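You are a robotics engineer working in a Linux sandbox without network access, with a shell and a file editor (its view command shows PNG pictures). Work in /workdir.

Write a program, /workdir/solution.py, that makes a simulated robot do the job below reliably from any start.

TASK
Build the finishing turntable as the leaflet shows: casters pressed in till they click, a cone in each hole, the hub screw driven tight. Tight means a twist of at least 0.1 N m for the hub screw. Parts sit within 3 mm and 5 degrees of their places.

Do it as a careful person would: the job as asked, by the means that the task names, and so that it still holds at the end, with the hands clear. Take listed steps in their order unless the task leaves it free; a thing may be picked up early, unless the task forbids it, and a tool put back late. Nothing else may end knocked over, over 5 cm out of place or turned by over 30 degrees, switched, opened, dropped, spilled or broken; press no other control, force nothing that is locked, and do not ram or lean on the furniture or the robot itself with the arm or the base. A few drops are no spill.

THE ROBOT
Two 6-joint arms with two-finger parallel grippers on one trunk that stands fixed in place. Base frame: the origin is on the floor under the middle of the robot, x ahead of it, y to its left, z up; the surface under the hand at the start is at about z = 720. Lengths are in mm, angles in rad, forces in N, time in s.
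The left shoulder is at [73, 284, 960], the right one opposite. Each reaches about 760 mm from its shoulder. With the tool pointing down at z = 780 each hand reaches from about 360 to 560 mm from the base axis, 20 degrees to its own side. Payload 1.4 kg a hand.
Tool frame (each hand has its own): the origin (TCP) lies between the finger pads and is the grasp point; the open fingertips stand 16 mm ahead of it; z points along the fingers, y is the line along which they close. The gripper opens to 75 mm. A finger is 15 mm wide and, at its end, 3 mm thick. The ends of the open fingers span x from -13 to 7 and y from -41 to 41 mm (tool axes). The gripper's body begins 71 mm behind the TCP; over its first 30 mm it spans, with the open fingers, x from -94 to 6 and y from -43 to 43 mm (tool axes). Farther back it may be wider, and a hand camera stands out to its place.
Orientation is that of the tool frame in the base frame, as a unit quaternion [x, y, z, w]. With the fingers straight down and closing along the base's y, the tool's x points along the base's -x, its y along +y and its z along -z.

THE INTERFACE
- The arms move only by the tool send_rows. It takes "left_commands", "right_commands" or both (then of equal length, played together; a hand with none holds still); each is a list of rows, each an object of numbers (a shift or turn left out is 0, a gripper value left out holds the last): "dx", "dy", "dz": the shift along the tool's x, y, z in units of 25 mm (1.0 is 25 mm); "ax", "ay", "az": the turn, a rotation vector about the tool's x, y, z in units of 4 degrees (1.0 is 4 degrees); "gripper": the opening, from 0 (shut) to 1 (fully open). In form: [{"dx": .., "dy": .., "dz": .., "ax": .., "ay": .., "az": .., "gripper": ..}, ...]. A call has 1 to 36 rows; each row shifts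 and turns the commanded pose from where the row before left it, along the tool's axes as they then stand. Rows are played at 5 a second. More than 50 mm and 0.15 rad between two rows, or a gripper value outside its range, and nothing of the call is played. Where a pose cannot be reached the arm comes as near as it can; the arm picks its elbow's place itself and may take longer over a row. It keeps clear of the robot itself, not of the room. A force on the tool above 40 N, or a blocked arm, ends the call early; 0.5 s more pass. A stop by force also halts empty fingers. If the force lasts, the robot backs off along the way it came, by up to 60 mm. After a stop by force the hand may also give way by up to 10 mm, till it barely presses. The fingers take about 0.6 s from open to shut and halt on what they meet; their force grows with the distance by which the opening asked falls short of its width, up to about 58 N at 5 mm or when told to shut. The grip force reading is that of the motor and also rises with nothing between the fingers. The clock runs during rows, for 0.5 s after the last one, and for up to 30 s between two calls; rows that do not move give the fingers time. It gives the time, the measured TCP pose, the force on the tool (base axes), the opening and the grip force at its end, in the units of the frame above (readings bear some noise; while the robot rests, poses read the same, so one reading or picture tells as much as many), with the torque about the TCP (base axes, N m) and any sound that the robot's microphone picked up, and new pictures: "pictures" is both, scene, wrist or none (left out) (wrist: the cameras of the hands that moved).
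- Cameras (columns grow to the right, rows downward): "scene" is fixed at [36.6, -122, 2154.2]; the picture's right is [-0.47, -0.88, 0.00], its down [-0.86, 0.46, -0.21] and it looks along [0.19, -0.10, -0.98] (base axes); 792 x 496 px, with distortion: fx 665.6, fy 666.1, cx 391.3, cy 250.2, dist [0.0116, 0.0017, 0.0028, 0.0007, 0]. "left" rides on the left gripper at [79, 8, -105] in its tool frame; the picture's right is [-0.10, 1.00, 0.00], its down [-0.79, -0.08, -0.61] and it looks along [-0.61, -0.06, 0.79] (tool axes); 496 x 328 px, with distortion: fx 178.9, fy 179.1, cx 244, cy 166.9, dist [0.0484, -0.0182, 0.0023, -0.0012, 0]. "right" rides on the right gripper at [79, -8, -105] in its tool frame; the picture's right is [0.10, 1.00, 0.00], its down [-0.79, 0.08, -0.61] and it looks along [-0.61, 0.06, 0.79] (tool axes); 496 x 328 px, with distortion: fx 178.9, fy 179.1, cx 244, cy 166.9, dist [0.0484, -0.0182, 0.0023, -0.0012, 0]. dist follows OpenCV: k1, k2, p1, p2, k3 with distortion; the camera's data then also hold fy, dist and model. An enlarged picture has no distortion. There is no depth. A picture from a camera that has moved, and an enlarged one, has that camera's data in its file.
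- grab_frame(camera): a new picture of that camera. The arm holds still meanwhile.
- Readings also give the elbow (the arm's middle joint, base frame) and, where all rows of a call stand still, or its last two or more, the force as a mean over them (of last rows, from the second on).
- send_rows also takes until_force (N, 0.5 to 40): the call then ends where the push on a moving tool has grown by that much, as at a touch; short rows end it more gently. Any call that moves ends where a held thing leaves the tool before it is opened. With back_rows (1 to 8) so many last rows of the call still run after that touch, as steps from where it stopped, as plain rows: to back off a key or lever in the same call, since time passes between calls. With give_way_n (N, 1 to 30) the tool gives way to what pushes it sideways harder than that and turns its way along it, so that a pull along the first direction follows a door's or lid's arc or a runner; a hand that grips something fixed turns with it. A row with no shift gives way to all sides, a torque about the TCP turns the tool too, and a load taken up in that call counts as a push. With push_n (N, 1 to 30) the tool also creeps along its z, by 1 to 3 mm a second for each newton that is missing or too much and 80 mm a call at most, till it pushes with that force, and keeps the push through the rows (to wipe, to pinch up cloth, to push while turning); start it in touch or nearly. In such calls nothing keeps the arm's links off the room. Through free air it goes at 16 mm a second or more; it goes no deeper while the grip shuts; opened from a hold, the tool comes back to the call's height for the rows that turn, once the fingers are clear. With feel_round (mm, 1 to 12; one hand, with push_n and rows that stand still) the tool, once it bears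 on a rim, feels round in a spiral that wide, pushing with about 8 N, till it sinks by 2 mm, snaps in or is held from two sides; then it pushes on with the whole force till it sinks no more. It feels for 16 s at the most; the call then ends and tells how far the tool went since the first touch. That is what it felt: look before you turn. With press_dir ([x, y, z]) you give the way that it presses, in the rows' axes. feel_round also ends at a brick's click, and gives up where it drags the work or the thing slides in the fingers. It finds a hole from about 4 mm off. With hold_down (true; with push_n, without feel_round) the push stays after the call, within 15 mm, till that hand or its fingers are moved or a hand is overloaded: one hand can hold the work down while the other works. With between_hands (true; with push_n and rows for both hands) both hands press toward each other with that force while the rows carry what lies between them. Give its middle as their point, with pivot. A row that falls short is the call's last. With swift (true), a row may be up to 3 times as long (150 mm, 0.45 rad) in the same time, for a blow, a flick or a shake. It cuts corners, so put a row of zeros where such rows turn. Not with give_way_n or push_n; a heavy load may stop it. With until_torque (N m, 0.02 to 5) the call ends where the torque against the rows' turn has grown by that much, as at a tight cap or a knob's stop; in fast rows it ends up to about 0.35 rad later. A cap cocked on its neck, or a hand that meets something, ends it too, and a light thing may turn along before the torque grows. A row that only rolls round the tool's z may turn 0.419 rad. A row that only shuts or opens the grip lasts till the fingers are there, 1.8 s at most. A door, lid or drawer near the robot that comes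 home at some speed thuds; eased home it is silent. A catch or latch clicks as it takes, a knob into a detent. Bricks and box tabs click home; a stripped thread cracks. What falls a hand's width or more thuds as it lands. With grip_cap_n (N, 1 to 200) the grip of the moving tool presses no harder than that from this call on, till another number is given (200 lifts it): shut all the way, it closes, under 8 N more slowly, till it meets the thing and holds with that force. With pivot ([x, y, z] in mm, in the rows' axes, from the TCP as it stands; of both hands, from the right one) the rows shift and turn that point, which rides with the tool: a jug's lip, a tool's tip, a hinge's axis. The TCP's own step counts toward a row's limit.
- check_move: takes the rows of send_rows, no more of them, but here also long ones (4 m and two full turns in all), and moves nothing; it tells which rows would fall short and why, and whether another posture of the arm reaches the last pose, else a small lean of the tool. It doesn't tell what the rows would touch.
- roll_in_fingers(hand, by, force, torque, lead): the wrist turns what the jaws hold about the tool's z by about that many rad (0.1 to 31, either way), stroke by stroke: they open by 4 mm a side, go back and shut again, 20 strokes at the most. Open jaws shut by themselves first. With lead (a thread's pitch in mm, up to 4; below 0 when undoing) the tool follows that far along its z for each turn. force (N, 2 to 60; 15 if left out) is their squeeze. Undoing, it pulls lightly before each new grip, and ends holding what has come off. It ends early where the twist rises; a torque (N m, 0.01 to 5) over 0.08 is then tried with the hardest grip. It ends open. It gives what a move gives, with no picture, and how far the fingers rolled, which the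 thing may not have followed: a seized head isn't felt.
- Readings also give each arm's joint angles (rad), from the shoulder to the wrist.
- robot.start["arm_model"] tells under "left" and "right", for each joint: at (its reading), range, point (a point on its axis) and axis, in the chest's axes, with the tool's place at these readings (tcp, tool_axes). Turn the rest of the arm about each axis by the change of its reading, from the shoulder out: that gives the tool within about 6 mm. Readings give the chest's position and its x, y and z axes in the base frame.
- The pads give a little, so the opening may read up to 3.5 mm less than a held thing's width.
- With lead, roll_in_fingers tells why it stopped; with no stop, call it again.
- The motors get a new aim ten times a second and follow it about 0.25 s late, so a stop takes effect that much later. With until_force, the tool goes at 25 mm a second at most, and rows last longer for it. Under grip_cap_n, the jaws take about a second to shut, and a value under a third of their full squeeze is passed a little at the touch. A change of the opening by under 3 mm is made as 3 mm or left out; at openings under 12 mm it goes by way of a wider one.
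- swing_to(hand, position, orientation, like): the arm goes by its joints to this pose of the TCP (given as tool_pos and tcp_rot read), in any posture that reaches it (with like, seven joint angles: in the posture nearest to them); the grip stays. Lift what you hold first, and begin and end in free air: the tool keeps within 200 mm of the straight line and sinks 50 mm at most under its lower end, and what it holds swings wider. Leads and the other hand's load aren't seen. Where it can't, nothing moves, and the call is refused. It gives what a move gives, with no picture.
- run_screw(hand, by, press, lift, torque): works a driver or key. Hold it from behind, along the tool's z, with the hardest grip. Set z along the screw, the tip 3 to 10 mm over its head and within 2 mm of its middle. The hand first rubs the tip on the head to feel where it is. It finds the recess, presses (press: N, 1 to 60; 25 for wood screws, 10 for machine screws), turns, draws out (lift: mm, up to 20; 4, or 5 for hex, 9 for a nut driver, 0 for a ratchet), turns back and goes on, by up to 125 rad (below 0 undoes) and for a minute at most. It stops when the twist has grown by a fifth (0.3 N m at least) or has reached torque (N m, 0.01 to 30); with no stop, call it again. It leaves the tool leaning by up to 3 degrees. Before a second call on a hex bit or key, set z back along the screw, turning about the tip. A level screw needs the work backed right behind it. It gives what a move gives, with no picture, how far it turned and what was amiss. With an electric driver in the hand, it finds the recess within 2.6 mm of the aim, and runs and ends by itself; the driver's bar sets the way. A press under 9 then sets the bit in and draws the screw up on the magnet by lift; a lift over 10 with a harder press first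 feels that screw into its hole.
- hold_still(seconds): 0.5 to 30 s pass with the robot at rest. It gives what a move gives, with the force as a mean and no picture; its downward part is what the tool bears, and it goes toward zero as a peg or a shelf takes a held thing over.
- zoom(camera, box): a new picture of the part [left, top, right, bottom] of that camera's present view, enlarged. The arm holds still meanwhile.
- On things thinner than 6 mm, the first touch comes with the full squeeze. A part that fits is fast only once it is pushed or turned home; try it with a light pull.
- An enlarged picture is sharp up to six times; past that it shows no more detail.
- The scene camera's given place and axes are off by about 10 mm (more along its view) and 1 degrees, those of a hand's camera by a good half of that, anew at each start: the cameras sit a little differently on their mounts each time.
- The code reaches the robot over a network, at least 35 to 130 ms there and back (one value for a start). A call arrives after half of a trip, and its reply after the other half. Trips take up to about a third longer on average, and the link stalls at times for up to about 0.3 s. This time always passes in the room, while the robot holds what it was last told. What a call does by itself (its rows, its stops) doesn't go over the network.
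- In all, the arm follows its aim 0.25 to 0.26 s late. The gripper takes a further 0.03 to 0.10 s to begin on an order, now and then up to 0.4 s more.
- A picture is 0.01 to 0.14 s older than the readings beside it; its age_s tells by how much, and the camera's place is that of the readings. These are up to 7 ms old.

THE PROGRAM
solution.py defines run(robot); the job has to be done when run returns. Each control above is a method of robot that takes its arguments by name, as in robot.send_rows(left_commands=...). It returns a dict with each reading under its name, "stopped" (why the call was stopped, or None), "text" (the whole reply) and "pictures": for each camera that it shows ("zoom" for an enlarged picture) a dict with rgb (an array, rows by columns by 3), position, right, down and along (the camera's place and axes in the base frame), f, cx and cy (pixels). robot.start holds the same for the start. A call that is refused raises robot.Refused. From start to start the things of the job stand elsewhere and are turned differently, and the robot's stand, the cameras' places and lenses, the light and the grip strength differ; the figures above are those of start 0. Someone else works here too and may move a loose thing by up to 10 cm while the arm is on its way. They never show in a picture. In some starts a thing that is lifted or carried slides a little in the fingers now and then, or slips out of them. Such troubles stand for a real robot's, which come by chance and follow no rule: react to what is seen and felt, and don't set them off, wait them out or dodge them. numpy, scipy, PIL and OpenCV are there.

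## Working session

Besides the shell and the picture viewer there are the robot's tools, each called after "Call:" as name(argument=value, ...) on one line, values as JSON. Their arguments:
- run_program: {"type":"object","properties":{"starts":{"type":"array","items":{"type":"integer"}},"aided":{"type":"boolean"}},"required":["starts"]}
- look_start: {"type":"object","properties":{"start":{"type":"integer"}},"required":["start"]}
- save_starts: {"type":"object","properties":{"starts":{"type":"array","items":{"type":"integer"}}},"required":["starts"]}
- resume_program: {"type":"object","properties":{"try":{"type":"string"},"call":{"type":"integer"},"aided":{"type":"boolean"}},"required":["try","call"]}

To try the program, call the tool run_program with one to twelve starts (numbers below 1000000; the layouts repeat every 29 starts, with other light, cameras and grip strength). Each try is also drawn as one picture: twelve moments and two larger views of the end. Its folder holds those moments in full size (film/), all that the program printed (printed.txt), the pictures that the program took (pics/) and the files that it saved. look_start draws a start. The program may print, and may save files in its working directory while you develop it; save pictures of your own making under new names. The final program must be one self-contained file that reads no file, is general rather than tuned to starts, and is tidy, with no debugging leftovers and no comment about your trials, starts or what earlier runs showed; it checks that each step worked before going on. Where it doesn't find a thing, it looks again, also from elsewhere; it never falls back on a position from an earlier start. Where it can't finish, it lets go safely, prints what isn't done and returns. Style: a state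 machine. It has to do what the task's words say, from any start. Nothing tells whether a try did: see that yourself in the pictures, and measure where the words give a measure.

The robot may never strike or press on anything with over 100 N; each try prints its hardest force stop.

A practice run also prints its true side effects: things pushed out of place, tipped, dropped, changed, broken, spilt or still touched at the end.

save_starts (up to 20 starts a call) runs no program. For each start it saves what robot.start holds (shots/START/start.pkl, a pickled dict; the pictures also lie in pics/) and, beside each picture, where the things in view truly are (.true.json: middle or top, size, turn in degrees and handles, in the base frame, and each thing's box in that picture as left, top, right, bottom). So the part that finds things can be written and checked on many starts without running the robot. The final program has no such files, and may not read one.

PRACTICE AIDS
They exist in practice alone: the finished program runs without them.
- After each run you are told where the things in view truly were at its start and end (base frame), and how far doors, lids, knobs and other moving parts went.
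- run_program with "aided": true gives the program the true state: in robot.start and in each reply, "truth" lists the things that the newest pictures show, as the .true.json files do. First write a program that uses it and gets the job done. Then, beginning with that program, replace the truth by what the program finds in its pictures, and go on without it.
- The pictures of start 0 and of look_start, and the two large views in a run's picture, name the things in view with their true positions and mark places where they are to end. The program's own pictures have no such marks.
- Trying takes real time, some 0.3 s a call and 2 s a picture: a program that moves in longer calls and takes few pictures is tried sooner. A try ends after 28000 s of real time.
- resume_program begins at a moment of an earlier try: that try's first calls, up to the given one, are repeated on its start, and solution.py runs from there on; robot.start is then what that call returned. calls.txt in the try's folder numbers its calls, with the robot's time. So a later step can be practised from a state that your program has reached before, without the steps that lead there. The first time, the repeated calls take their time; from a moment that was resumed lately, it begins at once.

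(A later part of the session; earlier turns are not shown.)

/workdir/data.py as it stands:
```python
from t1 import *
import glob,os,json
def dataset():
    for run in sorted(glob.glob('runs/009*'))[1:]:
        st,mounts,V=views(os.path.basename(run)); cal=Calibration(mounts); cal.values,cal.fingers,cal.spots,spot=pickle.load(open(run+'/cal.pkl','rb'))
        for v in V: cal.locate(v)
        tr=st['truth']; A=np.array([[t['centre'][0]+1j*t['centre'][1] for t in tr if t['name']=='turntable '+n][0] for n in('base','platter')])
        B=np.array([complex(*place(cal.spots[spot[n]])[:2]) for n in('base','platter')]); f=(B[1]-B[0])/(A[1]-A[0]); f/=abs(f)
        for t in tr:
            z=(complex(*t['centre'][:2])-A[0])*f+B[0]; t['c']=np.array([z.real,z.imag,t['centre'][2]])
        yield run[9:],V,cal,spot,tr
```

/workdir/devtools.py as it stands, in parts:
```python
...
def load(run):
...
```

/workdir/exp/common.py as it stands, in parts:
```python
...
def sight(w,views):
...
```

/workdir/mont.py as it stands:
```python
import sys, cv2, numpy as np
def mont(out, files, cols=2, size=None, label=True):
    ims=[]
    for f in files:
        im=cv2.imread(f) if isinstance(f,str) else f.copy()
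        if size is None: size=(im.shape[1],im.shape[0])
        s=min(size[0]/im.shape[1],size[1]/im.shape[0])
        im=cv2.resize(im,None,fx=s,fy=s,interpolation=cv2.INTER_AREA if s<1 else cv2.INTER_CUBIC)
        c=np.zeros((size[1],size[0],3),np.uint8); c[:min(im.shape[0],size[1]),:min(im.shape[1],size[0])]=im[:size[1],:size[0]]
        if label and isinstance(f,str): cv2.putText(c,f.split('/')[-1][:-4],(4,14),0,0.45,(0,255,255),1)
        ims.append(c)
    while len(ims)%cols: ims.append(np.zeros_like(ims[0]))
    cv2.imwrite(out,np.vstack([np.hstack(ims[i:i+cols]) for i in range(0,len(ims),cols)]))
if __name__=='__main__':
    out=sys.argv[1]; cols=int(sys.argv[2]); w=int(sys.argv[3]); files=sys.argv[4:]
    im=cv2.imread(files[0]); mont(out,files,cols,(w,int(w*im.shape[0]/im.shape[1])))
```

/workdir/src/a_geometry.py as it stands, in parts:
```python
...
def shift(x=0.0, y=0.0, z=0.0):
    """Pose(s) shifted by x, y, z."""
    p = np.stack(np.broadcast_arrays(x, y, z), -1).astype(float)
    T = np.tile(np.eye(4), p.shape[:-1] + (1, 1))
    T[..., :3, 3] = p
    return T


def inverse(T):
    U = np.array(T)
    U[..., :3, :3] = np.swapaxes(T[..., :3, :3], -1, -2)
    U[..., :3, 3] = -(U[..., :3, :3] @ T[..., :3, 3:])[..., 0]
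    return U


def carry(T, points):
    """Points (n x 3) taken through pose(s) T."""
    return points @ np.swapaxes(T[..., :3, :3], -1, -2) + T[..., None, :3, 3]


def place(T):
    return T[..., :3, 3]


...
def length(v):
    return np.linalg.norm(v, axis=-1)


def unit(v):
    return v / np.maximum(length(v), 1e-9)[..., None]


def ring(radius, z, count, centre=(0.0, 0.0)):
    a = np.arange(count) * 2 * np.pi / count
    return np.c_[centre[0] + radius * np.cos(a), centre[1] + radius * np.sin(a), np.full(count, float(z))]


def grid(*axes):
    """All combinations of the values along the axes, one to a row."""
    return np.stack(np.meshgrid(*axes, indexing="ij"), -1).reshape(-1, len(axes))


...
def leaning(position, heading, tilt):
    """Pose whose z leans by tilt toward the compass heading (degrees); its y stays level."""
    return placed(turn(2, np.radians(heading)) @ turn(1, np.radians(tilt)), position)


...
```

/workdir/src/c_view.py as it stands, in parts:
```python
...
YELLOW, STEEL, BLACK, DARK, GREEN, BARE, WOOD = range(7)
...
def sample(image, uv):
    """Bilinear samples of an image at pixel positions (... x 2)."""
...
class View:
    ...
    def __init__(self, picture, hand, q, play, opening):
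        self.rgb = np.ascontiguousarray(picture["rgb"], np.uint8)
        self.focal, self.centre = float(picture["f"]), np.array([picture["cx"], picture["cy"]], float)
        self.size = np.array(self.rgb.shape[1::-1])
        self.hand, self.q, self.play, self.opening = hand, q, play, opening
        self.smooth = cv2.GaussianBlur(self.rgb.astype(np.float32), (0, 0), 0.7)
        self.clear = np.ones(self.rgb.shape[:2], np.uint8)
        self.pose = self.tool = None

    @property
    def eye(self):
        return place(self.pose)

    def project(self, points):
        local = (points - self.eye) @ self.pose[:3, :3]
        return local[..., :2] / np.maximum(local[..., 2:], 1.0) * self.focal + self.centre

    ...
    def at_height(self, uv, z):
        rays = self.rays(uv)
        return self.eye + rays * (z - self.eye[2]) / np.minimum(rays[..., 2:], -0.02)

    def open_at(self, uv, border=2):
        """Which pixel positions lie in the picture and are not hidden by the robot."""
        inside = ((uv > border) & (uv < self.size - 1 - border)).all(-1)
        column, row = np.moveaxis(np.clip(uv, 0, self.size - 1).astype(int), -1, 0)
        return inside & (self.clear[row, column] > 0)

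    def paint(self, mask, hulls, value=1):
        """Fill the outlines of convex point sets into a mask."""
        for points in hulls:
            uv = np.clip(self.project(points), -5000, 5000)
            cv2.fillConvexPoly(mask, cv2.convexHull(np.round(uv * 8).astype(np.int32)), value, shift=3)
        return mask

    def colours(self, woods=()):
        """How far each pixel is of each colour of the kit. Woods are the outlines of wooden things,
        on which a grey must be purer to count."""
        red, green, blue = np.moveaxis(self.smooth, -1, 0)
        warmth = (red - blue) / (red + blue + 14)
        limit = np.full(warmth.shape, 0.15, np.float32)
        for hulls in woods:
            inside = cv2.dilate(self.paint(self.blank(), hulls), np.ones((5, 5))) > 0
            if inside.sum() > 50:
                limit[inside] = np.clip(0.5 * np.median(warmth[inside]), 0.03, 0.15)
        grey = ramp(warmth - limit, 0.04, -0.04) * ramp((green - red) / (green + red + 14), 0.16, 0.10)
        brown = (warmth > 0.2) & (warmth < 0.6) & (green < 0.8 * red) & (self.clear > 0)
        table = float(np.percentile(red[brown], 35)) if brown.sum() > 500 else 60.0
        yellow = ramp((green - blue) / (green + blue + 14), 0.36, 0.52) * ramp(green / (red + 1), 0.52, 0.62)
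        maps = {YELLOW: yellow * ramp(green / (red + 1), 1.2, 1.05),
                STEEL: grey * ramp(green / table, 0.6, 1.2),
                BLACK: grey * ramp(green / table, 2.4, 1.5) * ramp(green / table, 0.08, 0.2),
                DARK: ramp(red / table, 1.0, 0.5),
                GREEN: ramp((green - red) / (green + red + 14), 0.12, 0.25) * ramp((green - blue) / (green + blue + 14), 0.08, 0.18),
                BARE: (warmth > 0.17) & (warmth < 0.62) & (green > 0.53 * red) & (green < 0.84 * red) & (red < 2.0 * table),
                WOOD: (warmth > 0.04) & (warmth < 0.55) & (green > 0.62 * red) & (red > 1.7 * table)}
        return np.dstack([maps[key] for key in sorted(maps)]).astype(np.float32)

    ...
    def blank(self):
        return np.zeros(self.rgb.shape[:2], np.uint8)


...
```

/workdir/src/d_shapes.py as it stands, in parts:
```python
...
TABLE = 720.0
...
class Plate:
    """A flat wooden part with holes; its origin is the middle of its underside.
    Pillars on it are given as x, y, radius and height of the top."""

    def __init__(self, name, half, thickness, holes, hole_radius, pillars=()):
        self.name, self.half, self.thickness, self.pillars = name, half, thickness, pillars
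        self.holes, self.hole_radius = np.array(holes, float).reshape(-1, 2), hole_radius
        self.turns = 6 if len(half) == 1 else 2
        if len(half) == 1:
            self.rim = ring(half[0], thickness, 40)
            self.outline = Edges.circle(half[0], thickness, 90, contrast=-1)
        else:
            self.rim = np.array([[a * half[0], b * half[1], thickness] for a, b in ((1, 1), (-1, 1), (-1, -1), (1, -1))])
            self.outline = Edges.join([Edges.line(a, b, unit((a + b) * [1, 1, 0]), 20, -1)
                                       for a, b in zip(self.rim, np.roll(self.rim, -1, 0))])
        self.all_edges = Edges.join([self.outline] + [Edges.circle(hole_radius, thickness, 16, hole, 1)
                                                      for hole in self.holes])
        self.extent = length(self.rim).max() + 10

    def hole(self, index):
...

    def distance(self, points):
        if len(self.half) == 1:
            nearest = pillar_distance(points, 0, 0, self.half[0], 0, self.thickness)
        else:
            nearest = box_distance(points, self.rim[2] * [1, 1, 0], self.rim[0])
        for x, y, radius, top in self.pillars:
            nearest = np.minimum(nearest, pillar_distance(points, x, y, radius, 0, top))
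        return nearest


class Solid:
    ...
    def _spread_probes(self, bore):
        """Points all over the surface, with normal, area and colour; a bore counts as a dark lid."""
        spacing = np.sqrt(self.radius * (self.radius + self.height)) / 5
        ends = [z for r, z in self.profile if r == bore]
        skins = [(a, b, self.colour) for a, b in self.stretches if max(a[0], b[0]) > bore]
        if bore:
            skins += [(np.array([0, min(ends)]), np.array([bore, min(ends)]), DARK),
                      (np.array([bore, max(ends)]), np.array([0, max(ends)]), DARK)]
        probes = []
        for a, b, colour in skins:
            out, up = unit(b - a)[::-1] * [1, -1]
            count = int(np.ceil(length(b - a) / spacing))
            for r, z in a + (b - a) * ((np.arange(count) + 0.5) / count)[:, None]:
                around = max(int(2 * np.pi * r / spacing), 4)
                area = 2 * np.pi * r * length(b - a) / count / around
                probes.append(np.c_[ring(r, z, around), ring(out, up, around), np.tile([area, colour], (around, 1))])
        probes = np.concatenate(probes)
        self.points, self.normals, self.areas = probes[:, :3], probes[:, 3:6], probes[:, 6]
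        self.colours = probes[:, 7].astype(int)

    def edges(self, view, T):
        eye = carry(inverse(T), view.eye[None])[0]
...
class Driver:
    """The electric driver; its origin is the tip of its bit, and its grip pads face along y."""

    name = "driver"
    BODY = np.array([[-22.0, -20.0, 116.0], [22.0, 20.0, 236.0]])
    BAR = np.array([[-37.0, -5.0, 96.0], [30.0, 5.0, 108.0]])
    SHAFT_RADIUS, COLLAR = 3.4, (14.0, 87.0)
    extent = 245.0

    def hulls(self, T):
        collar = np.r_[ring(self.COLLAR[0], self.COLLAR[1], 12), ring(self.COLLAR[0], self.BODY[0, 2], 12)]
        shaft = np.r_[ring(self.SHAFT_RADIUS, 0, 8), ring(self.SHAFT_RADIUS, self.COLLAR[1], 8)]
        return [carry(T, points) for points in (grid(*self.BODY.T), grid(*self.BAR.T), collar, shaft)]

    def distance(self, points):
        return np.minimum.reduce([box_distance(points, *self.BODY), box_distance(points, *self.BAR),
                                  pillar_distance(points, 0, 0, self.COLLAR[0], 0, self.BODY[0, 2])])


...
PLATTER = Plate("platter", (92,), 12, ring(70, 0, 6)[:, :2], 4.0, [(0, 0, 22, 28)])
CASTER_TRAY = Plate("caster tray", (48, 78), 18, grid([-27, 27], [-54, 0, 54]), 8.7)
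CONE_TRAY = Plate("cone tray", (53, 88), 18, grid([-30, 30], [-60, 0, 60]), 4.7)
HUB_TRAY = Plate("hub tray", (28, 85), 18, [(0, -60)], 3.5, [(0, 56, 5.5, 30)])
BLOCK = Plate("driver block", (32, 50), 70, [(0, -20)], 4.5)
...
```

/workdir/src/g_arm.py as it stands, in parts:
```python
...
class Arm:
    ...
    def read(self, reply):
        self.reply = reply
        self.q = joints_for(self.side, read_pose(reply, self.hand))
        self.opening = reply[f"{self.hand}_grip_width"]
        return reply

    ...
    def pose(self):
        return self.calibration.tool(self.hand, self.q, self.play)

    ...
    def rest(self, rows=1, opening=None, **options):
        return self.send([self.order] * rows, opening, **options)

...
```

View /workdir/view/a.png

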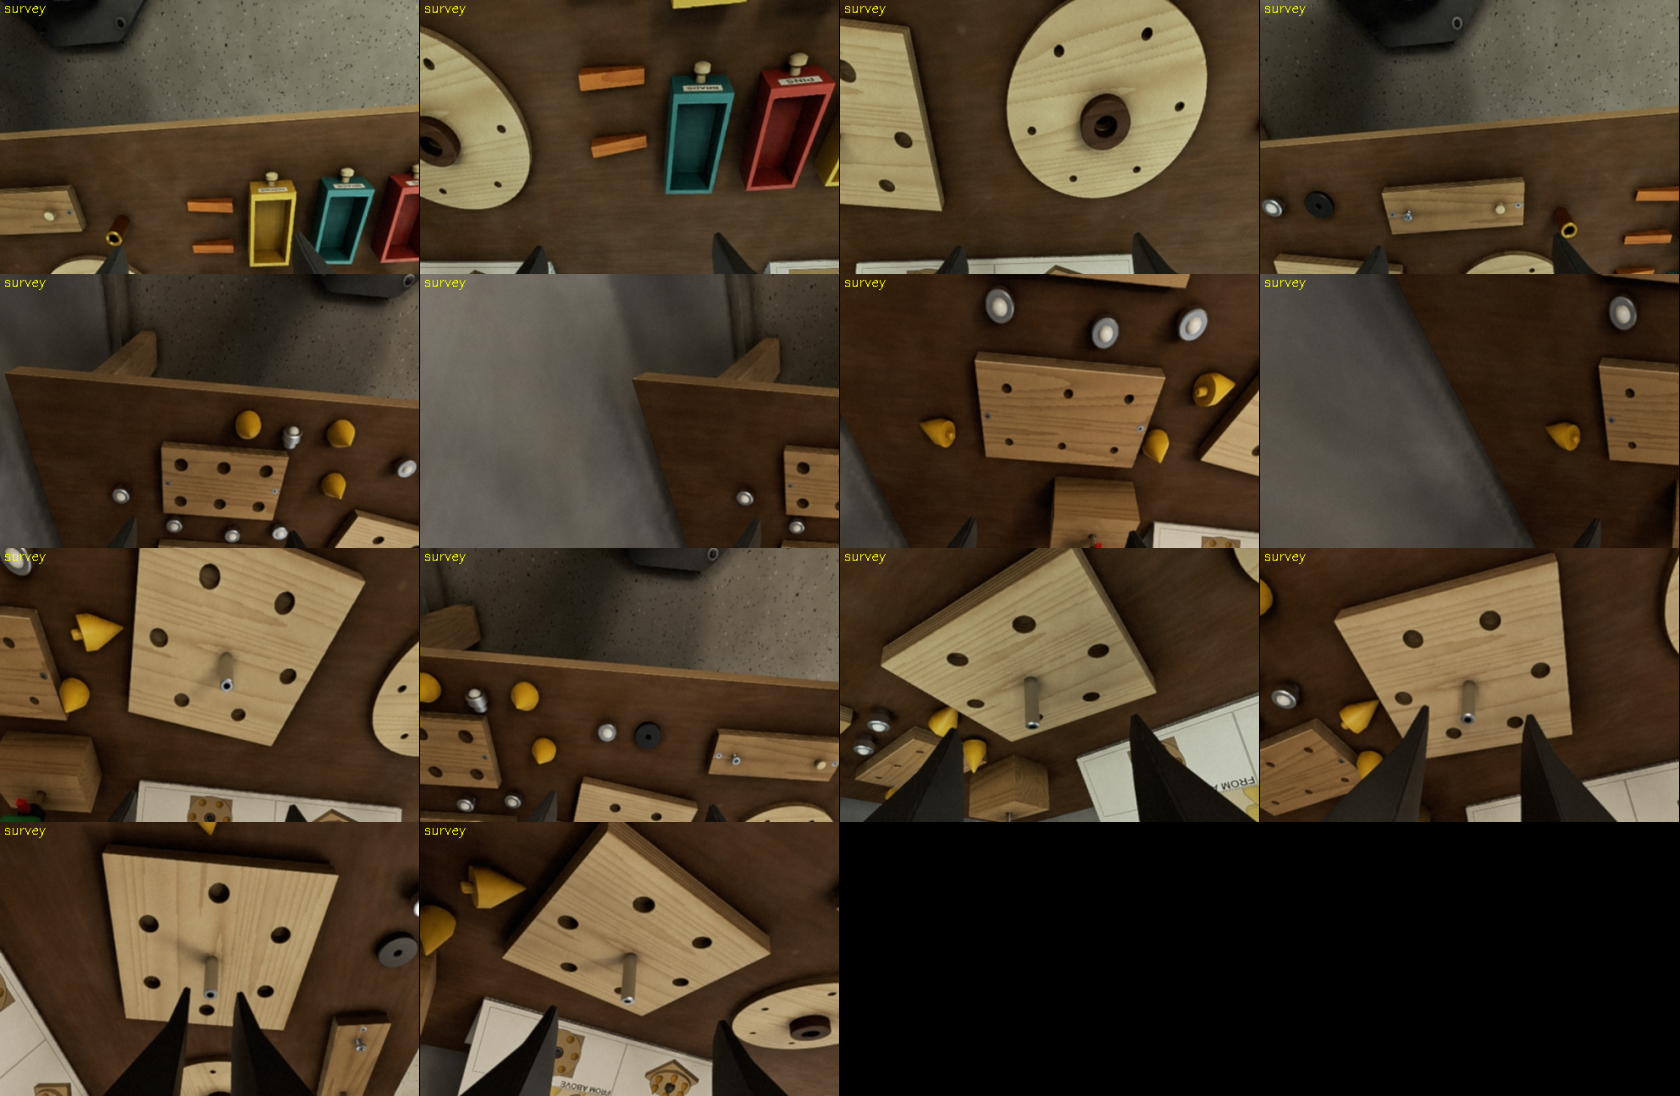

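```bash
cd /workdir && mkdir -p bak && cp -r src bak/src_2250 && python - <<'E'
import re
s=open('src/d_shapes.py').read()
s=s.replace('''    Pillars on it are given as x, y, radius and height of the top."""

    def __init__(self, name, half, thickness, holes, hole_radius, pillars=()):''','''    Pillars and screw heads on it are given as x, y, radius and height of the top."""

    def __init__(self, name, half, thickness, holes, hole_radius, pillars=()):''')
s=s.replace('''CASTER_TRAY = Plate("caster tray", (48, 78), 18, grid([-27, 27], [-54, 0, 54]), 8.7)
CONE_TRAY = Plate("cone tray", (53, 88), 18, grid([-30, 30], [-60, 0, 60]), 4.7)
HUB_TRAY = Plate("hub tray", (28, 85), 18, [(0, -60)], 3.5, [(0, 56, 5.5, 30)])''','''CASTER_TRAY = Plate("caster tray", (48, 78), 18, grid([-27, 27], [-54, 0, 54]), 8.7, [(0, y, 4.5, 19) for y in (-71, 71)])
CONE_TRAY = Plate("cone tray", (53, 88), 18, grid([-30, 30], [-60, 0, 60]), 4.7, [(0, y, 4.5, 19) for y in (-81, 81)])
HUB_TRAY = Plate("hub tray", (28, 85), 18, [(0, -60)], 3.5, [(0, 56, 5.5, 30), (0, -78, 4.5, 19), (0, 78, 4.5, 19)])''')
s=s.replace('''        self.colours = probes[:, 7].astype(int)
''','''        self.colours = probes[:, 7].astype(int)
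        self.skin = np.concatenate([self.points[self.colours != DARK]] + [ring(r, z, 16) for r, z in self.profile])
''')
open('src/d_shapes.py','w').write(s)
E
cat > src/h_scene.py <<'E'
# ---------------------------------------------------------------- what lies where

class Thing:
    def __init__(self, shape, pose):
        self.shape, self.pose = shape, pose

    @property
    def middle(self):
        return carry(self.pose, self.shape.middle)[0]

    def hulls(self):
        return self.shape.hulls(self.pose)

    def distance(self, points):
        return self.shape.distance(carry(inverse(self.pose), points))


class Raster:
    """A square grid over the table; rows run along x and columns along y."""

    LOW, HIGH = np.array([100.0, -880.0]), np.array([900.0, 720.0])

    def __init__(self, cell):
        self.cell = cell
        self.shape = tuple(((self.HIGH - self.LOW) / cell).astype(int))

    def points(self, z):
        return grid(*[low + self.cell * np.arange(n) for low, n in zip(self.LOW, self.shape)], [z]).reshape(self.shape + (3,))

    def index(self, points):
        cells = np.clip(np.rint((points[..., :2] - self.LOW) / self.cell), 0, np.array(self.shape) - 1).astype(int)
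        return cells[..., 0], cells[..., 1]

    def fill(self, image, points, value):
        corners = np.rint((points[:, 1::-1] - self.LOW[::-1]) / self.cell * 8).astype(np.int32)
        return cv2.fillConvexPoly(image, cv2.convexHull(corners), float(value), shift=3)

    def seen_from(self, view, image, z):
        """The image, laid out level at height z, as the view's camera would see it."""
        axes = np.array([[0, self.cell, self.LOW[0]], [self.cell, 0, self.LOW[1]], [0, 0, z]]) - np.outer(view.eye, [0, 0, 1])
        lens = np.array([[view.focal, 0, view.centre[0]], [0, view.focal, view.centre[1]], [0, 0, 1]])
        return cv2.warpPerspective(image, lens @ view.pose[:3, :3].T @ axes, view.rgb.shape[1::-1], flags=cv2.INTER_NEAREST)


FINE, COARSE = Raster(1.0), Raster(4.0)


def disc(radius):
    return cv2.getStructuringElement(cv2.MORPH_ELLIPSE, (2 * int(round(radius)) + 1,) * 2)


def from_above(views, z):
    """For each cell of the coarse raster at height z: how many views see it, and how many see bare table there."""
    points = COARSE.points(z)
    seen, bare = np.zeros(COARSE.shape), np.zeros(COARSE.shape)
    for view in views:
        uv = view.project(points)
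        visible = view.open_at(uv) & (view.scale(points) < 50)
        seen += visible
        bare += visible * (sample(view.bare, uv) > 0.7)
    return seen, bare


class Scene:
    """The wooden things and the driver (fixtures), the loose parts, and the parts already fitted."""

    def __init__(self):
        self.fixtures, self.loose, self.fitted = {}, [], []
        self.ground = np.full(FINE.shape, TABLE, np.float32)
        self.crowded = np.zeros(COARSE.shape, bool)

    def set_fixture(self, shape, pose):
        """Note a fixture's pose, and lay out anew the heights at which parts can rest."""
        self.fixtures[shape] = Thing(shape, pose)
        self.ground[:] = TABLE
        for thing in sorted(self.fixtures.values(), key=lambda thing: thing.middle[2]):
            thing.shape.emboss(self.ground, thing.pose)

    def ground_at(self, points):
        return self.ground[FINE.index(points)]

    def dropped(self, solid, spots):
        """Poses of a part let down onto the ground; a spot is its middle's x and y, its heading and its tilt."""
        poses = leaning(np.c_[spots[:, :2], np.zeros(len(spots))], spots[:, 2], spots[:, 3]) @ shift(z=-solid.height / 2)
        skin = carry(poses, solid.skin)
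        poses[:, 2, 3] += (self.ground_at(skin) - skin[..., 2]).max(1)
        return poses

    def holes(self):
        plates = [thing for thing in self.fixtures.values() if isinstance(thing.shape, Plate)]
        spots = [carry(t.pose, np.array([(x, y, 0) for x, y, *_ in [*t.shape.holes, *t.shape.pillars]])) for t in plates]
        return np.concatenate(spots + [np.zeros((0, 3))])[:, :2]
E
cat > src/i_parts.py <<'E'
# ---------------------------------------------------------------- finding the small parts

class Evidence:
    """What one view says for and against a part at each pixel, given the fixtures."""

    PLAIN = WOOD + 1

    def __init__(self, view, scene):
        self.view = view
        plates = [thing for thing in scene.fixtures.values() if isinstance(thing.shape, Plate)]
        maps = view.colours([thing.hulls()[:1] for thing in plates])
        self.floor = np.full(view.rgb.shape[:2], TABLE, np.float32)
        for z in np.r_[np.arange(TABLE + 3, 800, 3), np.arange(800, min(view.eye[2] - 20, scene.ground.max()), 10)]:
            self.floor[FINE.seen_from(view, scene.ground, z) >= z] = z
        plain = np.maximum(maps[..., BARE], maps[..., WOOD] * (1 - maps[..., STEEL]) * (1 - maps[..., YELLOW]))
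        self.votes = np.dstack([2 * maps - 1, 0.4 - 1.2 * plain])
        self.free = view.clear.copy()
        self.free[:2], self.free[-2:], self.free[:, :2], self.free[:, -2:] = 0, 0, 0, 0
        for thing in scene.fixtures.values():
            self.explain(thing.hulls()[1:] if thing in plates else thing.hulls(), 2.0)
        for thing in scene.fitted:
            self.explain(thing.hulls())

    def explain(self, hulls, margin=1.0):
        """Pixels within these outlines no longer speak for or against another part."""
        for hull in hulls:
            scale = self.view.scale(hull.mean(0))
            if scale < 50:
                self.free[cv2.dilate(self.view.paint(self.view.blank(), [hull]), disc(margin * scale)) > 0] = 0

    def sees(self, point, slack=0.0):
        uv = self.view.project(point)
        return bool(self.view.scale(point) < 50 and (uv > -slack).all() and (uv < self.view.size + slack).all())

    def weigh(self, solid, points, normals):
        """The area (mm2) that speaks for each of many poses less that against it, and the area in sight."""
        view = self.view
        back = unit(view.eye - points)
        facing = (normals * back).sum(-1)
        column, row = np.moveaxis(np.clip(np.rint(view.project(points)), 0, view.size - 1).astype(int), -1, 0)
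        weight = np.maximum(facing, 0) * solid.areas * self.free[row, column] * (points[..., 2] > self.floor[row, column] - 2)
        votes = self.votes[row, column, solid.colours]
        if solid.metal:
            dim = (2 * facing * normals[..., 2] - back[..., 2] < 0.15) & (solid.colours != DARK)
            unlit = self.votes[row, column, self.PLAIN]
            votes = np.where(dim, np.maximum(unlit, 0.6 * votes), np.maximum(votes, unlit - 0.6))
        return (weight * votes).sum(-1), weight.sum(-1)

    def seeds(self, colour):
        """Points on the ground under unexplained patches of a colour."""
        patches = ((self.votes[..., colour] > -0.2) & (self.free > 0)).astype(np.uint8)
        patches = cv2.morphologyEx(patches, cv2.MORPH_CLOSE, disc(1))
        count, labels, stats, middles = cv2.connectedComponentsWithStats(patches)
        for label in range(1, count):
            pixels = np.argwhere(labels == label)[:, ::-1] if stats[label, 4] >= 6 else None
            if pixels is None:
                continue
            points = self.view.at_height(pixels, self.floor[labels == label][:, None] + 12)
            area = len(pixels) / self.view.scale(points.mean(0)) ** 2
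            if 20 < area < 3500:
                cells = np.unique(np.rint((points - points.mean(0))[:, :2] / 30), axis=0, return_inverse=True)[1].ravel()
                for cell in np.nonzero(np.bincount(cells) > len(points) * min(150 / area, 0.3))[0]:
                    yield points[cells == cell].mean(0)

    def halo(self, thing):
        """The share of a part's surroundings that has the part's colour too."""
        scale = self.view.scale(thing.middle)
        inside = self.view.paint(self.view.blank(), thing.hulls())
        around = (cv2.dilate(inside, disc(6 * scale)) > cv2.dilate(inside, disc(2.5 * scale))) & (self.free > 0)
        return (self.votes[..., thing.shape.colour][around] > 0).sum(), around.sum()


class Guess(Thing):
    """A part's likeliest pose near a point, with the area that speaks for it (gain) and its share (agreement)."""

    def __init__(self, solid, seed, scene, evidence, reach=9.0):
        self.evidence = [e for e in evidence if e.sees(seed, 10)]
        self.shape, self.scene, self.gain, self.agreement = solid, scene, 0.0, 0.0
        level = np.ptp(scene.ground_at(seed + ring(0.7 * solid.extent, 0, 16))) < 2
        tilts = solid.rests if level else sorted({*solid.rests, *range(15, 180, 30)})
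        turns = np.concatenate([grid([0] if tilt % 180 == 0 else range(0, 360, 30), [tilt]) for tilt in tilts])
        offsets = grid(*[np.linspace(-reach, reach, 3)] * 2)
        spots = np.c_[np.repeat(seed[:2] + offsets, len(turns), 0), np.tile(turns, (len(offsets), 1))]
        holes = scene.holes()
        spots = np.concatenate([spots] + [[[*hole, 0, 0]] for hole in holes[length(holes - seed[:2]) < 30]])
        gains = self.rate(spots)[0]
        best = [spots[np.where(spots[:, 3] == tilt, gains, -1e9).argmax()] for tilt in tilts]
        best = [best[k] for k in np.argsort(-self.rate(np.array(best))[0])[:3]]
        self.spot = max((self.climb(spot, level) for spot in best), key=lambda pair: pair[0])[1]
        self.review()

    def rate(self, spots):
        poses = self.scene.dropped(self.shape, spots)
        points, normals = carry(poses, self.shape.points), self.shape.normals @ np.swapaxes(poses[:, :3, :3], 1, 2)
        gain, area, total = np.zeros(len(spots)), np.zeros(len(spots)), 1e-9
        for evidence in self.evidence:
            weight = min(evidence.view.scale(place(poses[0])), 3.0)
            more, seen = evidence.weigh(self.shape, points, normals)
            gain, area, total = gain + weight * more, area + weight * seen, total + weight
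        resting = abs(spots[:, 3, None] - self.shape.rests).min(1) < 1
        return (gain - np.where(resting, 0, 0.06) * area) / total, area / total

    def climb(self, spot, level):
        moves = grid([0, -1, 1], [0, -1, 1], [0, -3, 3] if spot[3] % 180 else [0], [0] if level else [0, -2, 2])
        for size in (4, 4, 4, 2, 2, 1, 1, 0.5):
            gains = self.rate(spot + size * moves)[0]
            spot = spot + size * moves[gains.argmax()]
        return gains.max(), spot

    def review(self):
        self.pose = self.scene.dropped(self.shape, self.spot[None])[0]
        (self.gain,), (area,) = self.rate(self.spot[None])
        alike, around = np.sum([evidence.halo(self) for evidence in self.evidence] + [(0, 1)], 0)
        self.gain -= area * 1.5 * max(alike / around - 0.1, 0)
        self.agreement = self.gain / (area + 0.06 * self.shape.areas.sum() / 4)


def find_parts(scene, evidence, wanted, near=None, radius=np.inf):
    """The parts that best explain the views, at most so many of each kind as wanted."""
    guesses, found = [], []
    for colour in {solid.colour for solid in wanted}:
        seeds = []
        for seed in (seed for e in evidence for seed in e.seeds(colour)):
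            if (near is None or length((seed - near)[:2]) < radius) and not scene.crowded[COARSE.index(seed)] \
                    and all(length((seed - other)[:2]) > 9 for other in seeds):
                seeds.append(seed)
        guesses += [Guess(solid, seed, scene, evidence) for seed in seeds for solid in wanted if solid.colour == colour]
    while True:
        guesses = [guess for guess in guesses
                   if guess.agreement > 0.15 and wanted[guess.shape] > sum(part.shape is guess.shape for part in found)]
        if not guesses:
            return found
        best = max(guesses, key=lambda guess: guess.gain * guess.agreement)
        found.append(best)
        for one in best.evidence:
            one.explain(best.hulls())
        guesses = [guess for guess in guesses if best.distance(guess.middle[None])[0] > 3]
        for guess in guesses:
            if length(guess.middle - best.middle) < 80:
                guess.review()
E
python - <<'E'
s=open('/workdir/src/d_shapes.py').read()
s=s.replace('''        self.extent = length(self.rim).max() + 10
''','''        self.extent, self.middle = length(self.rim).max() + 10, np.array([[0, 0, thickness / 2]])
''')
s=s.replace('''    def distance(self, points):
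        if len(self.half) == 1:''','''    def emboss(self, ground, T):
        FINE.fill(ground, carry(T, self.rim), T[2, 3] + self.thickness)
        for hole in self.holes:
            FINE.fill(ground, carry(T, ring(self.hole_radius + 1.2, 0, 16, hole)), T[2, 3])
        for x, y, radius, top in self.pillars:
            FINE.fill(ground, carry(T, ring(radius - 1.2, 0, 16, (x, y))), T[2, 3] + top)

    def distance(self, points):
        if len(self.half) == 1:''')
s=s.replace('''    extent = 245.0
''','''    extent, middle = 245.0, np.array([[0, 0, 120.0]])

    def emboss(self, ground, T):
        FINE.fill(ground, carry(T, ring(self.COLLAR[0], 0, 12)), T[2, 3] + self.BODY[1, 2])
''')
open('/workdir/src/d_shapes.py','w').write(s)
s=open('/workdir/src/c_view.py').read()
s=s.replace('''        self.pose = self.tool = None
''','''        self.pose = self.tool = None
        self.bare = self.colours()[..., BARE].copy()
''')
s=s.replace('''BARE: (warmth > 0.17) & (warmth < 0.62) & (green > 0.53 * red) & (green < 0.84 * red) & (red < 2.0 * table),''','''BARE: (warmth > 0.17) & (warmth < 0.62) & (green > 0.53 * red - 2) & (green < 0.84 * red) & (red < 2.0 * table),''')
open('/workdir/src/c_view.py','w').write(s)
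E
cat > t4.py <<'E'
from data import *
import sys
ims=[]
for name,V,cal,spot,tr in dataset():
    for z in (738,):
        seen,bare=from_above(V,z)
        im=np.dstack([(seen>0)*80,(bare>0)*120,((bare==0)&(seen>0))*255]).astype(np.uint8)[::-1,::-1]
        im=np.ascontiguousarray(im); cv2.putText(im,name,(4,14),0,.5,(0,255,255)); ims.append(im)
    print(name,spot,len(V))
mont('view/a.png',ims,3,(560,280))
E
python t4.py
```

```text
start11 {'platter': 0, 'base': 1} 16
start13 {'platter': 0, 'base': 1} 16
start14 {'platter': 0, 'base': 1} 16
start17 {'platter': 0, 'base': 1} 16
start18 {'platter': 0, 'base': 1} 16
start2 {'platter': 0, 'base': 1} 16
start22 {'platter': 0, 'base': 1} 16
start25 {'platter': 0, 'base': 1} 16
start26 {'platter': 0, 'base': 1} 16
start4 {'platter': 0, 'base': 1} 16
start9 {'platter': 0, 'base': 1} 16
```

View /workdir/view/a.png

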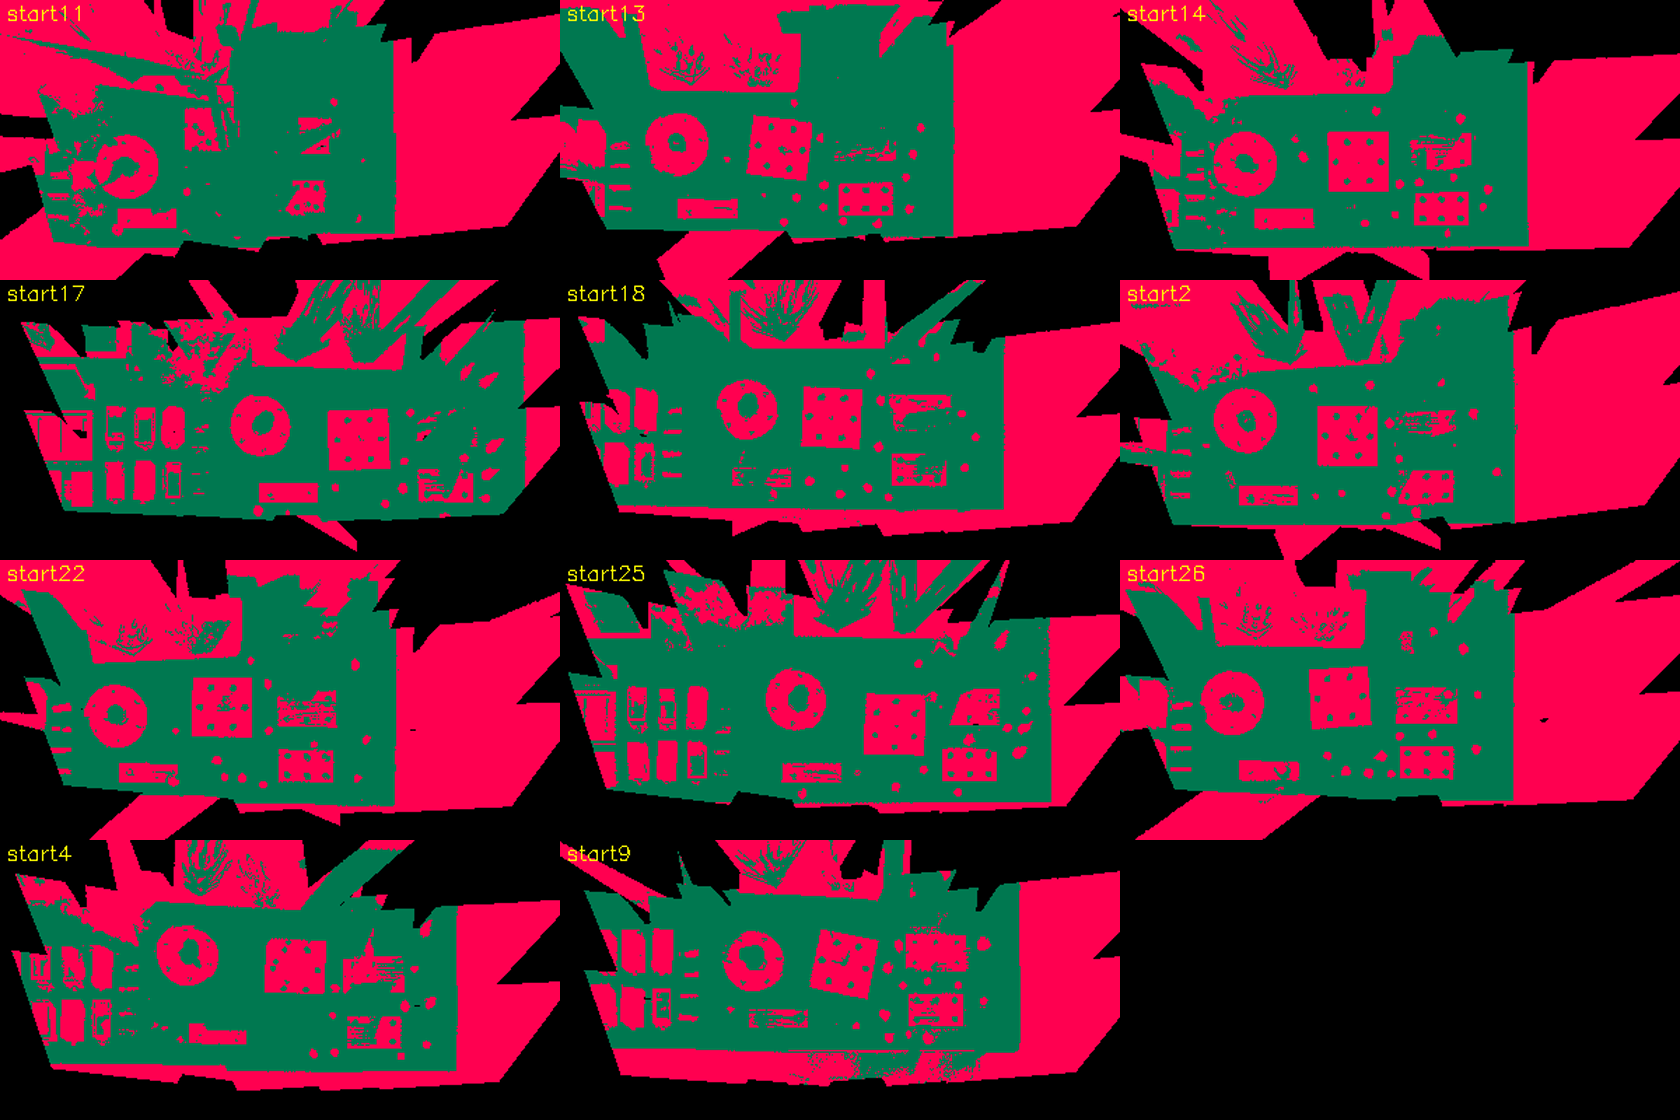

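```bash
cd /workdir && python - <<'E'
s=open('/workdir/src/h_scene.py').read()
a=s.index('def from_above'); b=s.index('class Scene')
s=s[:a]+'''def from_above(views, z):
    """For each cell of the coarse raster at height z: how well it is seen, and the vote for bare table."""
    points = COARSE.points(z)
    seen, bare = np.zeros(COARSE.shape), np.zeros(COARSE.shape)
    for view in views:
        uv, scale = view.project(points), view.scale(points)
        weight = view.open_at(uv) * (scale < 50) * np.minimum(scale, 1.5) * unit(view.eye - points)[..., 2] ** 4
        seen += weight
        bare += weight * sample(view.bare, uv)
    return seen, bare / np.maximum(seen, 1e-9)


'''+s[b:]
open('/workdir/src/h_scene.py','w').write(s)
E
cat > t4.py <<'E'
from data import *
import sys
ims=[]
for name,V,cal,spot,tr in dataset():
    for z in (730,):
        seen,bare=from_above(V,z)
        im=(np.dstack([np.clip(seen*8,0,1)*255,(1-bare)*255*(seen>0),(1-bare)*255*(seen>0)])).astype(np.uint8)[::-1,::-1]
        im=np.ascontiguousarray(im); cv2.putText(im,name,(4,14),0,.5,(0,0,255)); ims.append(im)
mont('view/a.png',ims,3,(560,280))
E
python t4.py
```

```text
(no output)
```

View /workdir/view/a.png

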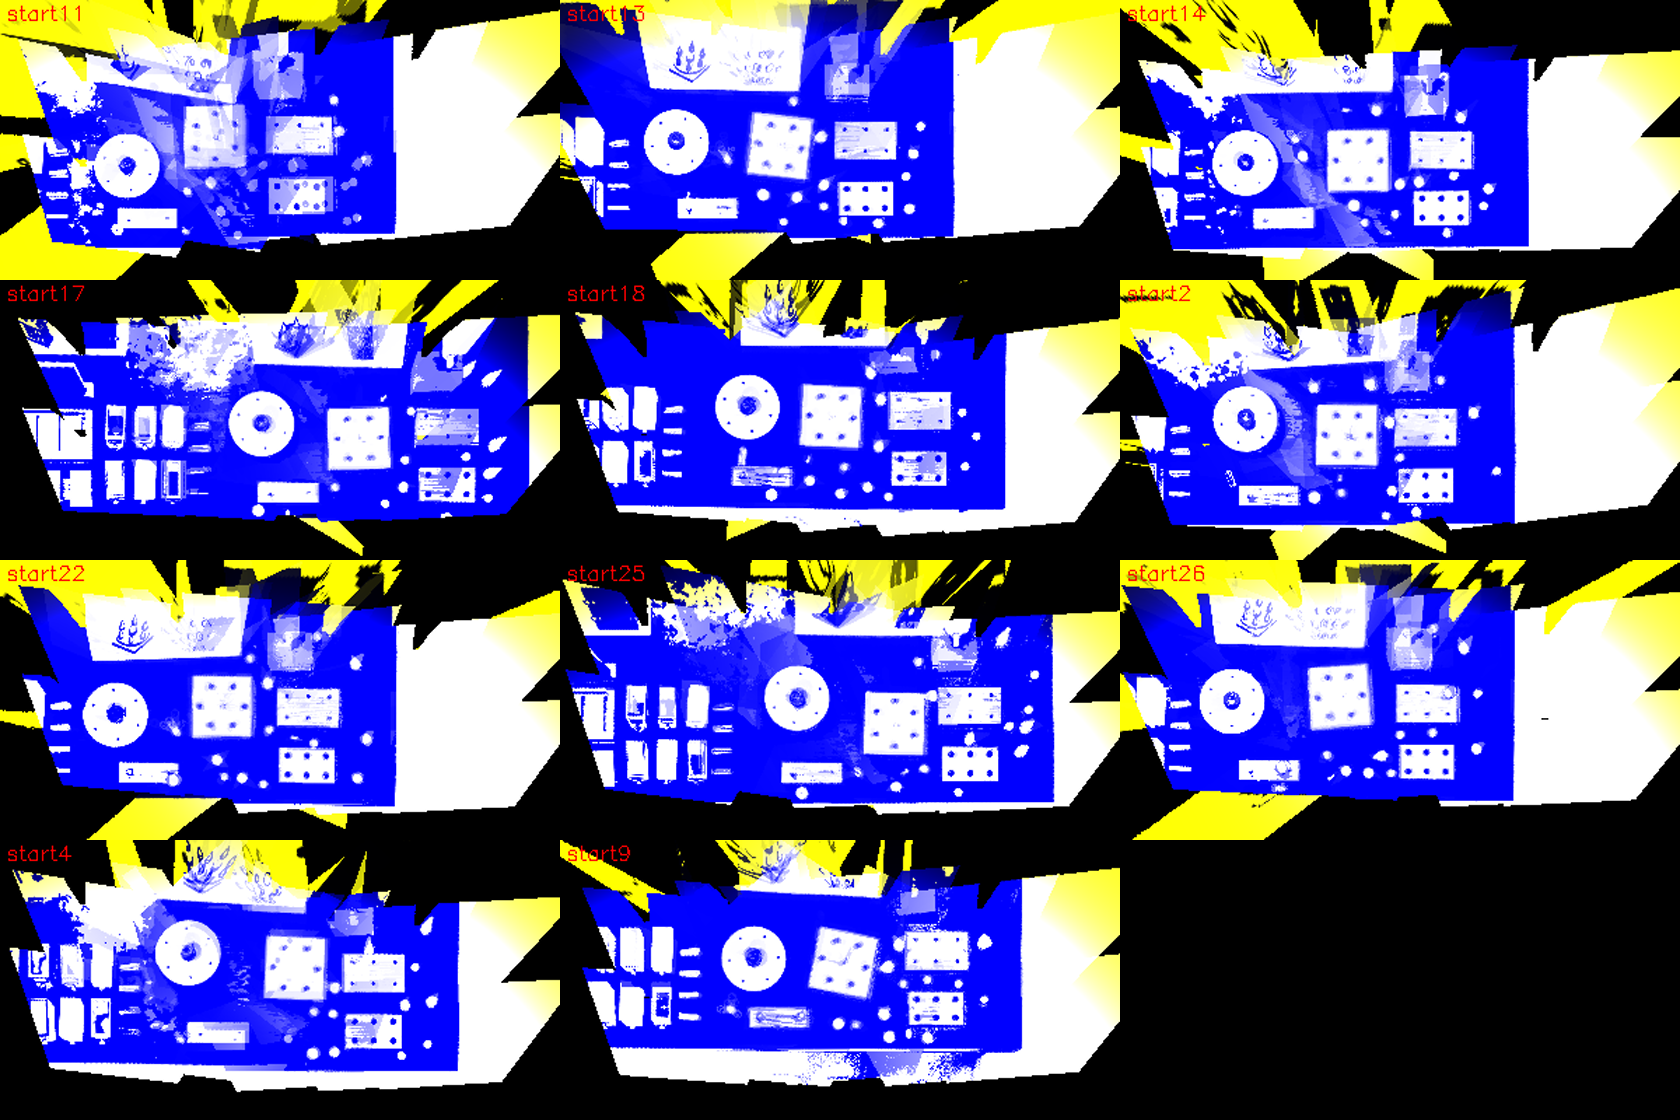

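```bash
cd /workdir && python - <<'E'
import pickle,numpy as np,cv2
from mont import mont
np.set_printoptions(precision=2,suppress=True)
ims=[]
for i in range(29):
    st=pickle.load(open(f'shots/{i}/start.pkl','rb')); p=st['pictures']['scene']
    print(i,np.round(p['position']),np.array(p['along']),round(p['f']),end=' | ' if i%2==0 else '\n')
    if i%3==1: ims.append(np.ascontiguousarray(p['rgb'][...,::-1]))
mont('view/a.png',ims[:9],3,(528,330))
E
```

```text
0 [  37. -122. 2154.] [ 0.19 -0.1  -0.98] 666 | 1 [ 233.  757. 1392.] [ 0.27 -0.79 -0.56] 606
2 [ 149.   72. 1850.] [ 0.19 -0.03 -0.98] 555 | 3 [  60.  897. 1203.] [ 0.33 -0.85 -0.41] 650
4 [ 186.  103. 1824.] [ 0.28 -0.18 -0.94] 623 | 5 [ 110.  778. 1455.] [ 0.3  -0.67 -0.68] 645
6 [ 192.   10. 1767.] [ 0.27 -0.15 -0.95] 592 | 7 [ 100.  257. 2086.] [ 0.28 -0.22 -0.94] 666
8 [ 195. -201. 1760.] [ 0.25  0.23 -0.94] 571 | 9 [ 310.    1. 1822.] [ 0.13 -0.02 -0.99] 562
10 [ -31. -219. 2108.] [ 0.35  0.09 -0.93] 666 | 11 [ 170. 1130. 1600.] [ 0.16 -0.77 -0.61] 666
12 [ 162. -166. 1783.] [ 0.28  0.09 -0.96] 645 | 13 [ -11.    2. 1787.] [ 0.42  0.06 -0.91] 666
14 [  93.  -42. 1782.] [ 0.3   0.06 -0.95] 600 | 15 [ 194.   58. 1783.] [ 0.17 -0.01 -0.99] 540
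16 [ -51.  897. 1194.] [ 0.47 -0.81 -0.35] 650 | 17 [ -20. -574. 2123.] [ 0.23  0.19 -0.96] 591
18 [ 146.  917. 1674.] [ 0.2  -0.76 -0.62] 666 | 19 [ 193.   -4. 1796.] [ 0.25 -0.14 -0.96] 666
20 [  54.   44. 1786.] [ 0.32 -0.05 -0.94] 623 | 21 [  94. -186. 1789.] [ 0.4   0.09 -0.91] 666
22 [ 220.  772. 1493.] [ 0.14 -0.69 -0.71] 531 | 23 [ 103.   -5. 1765.] [ 0.28 -0.18 -0.94] 627
24 [ -18.   62. 1821.] [ 0.41 -0.07 -0.91] 666 | 25 [ -79. -109. 2130.] [ 0.36 -0.11 -0.93] 666
26 [ -14. 1133. 1504.] [ 0.33 -0.79 -0.52] 666 | 27 [  23. -199. 2134.] [ 0.26  0.08 -0.96] 642
28 [ 294.  638. 1434.] [ 0.18 -0.7  -0.69] 600 | 
```

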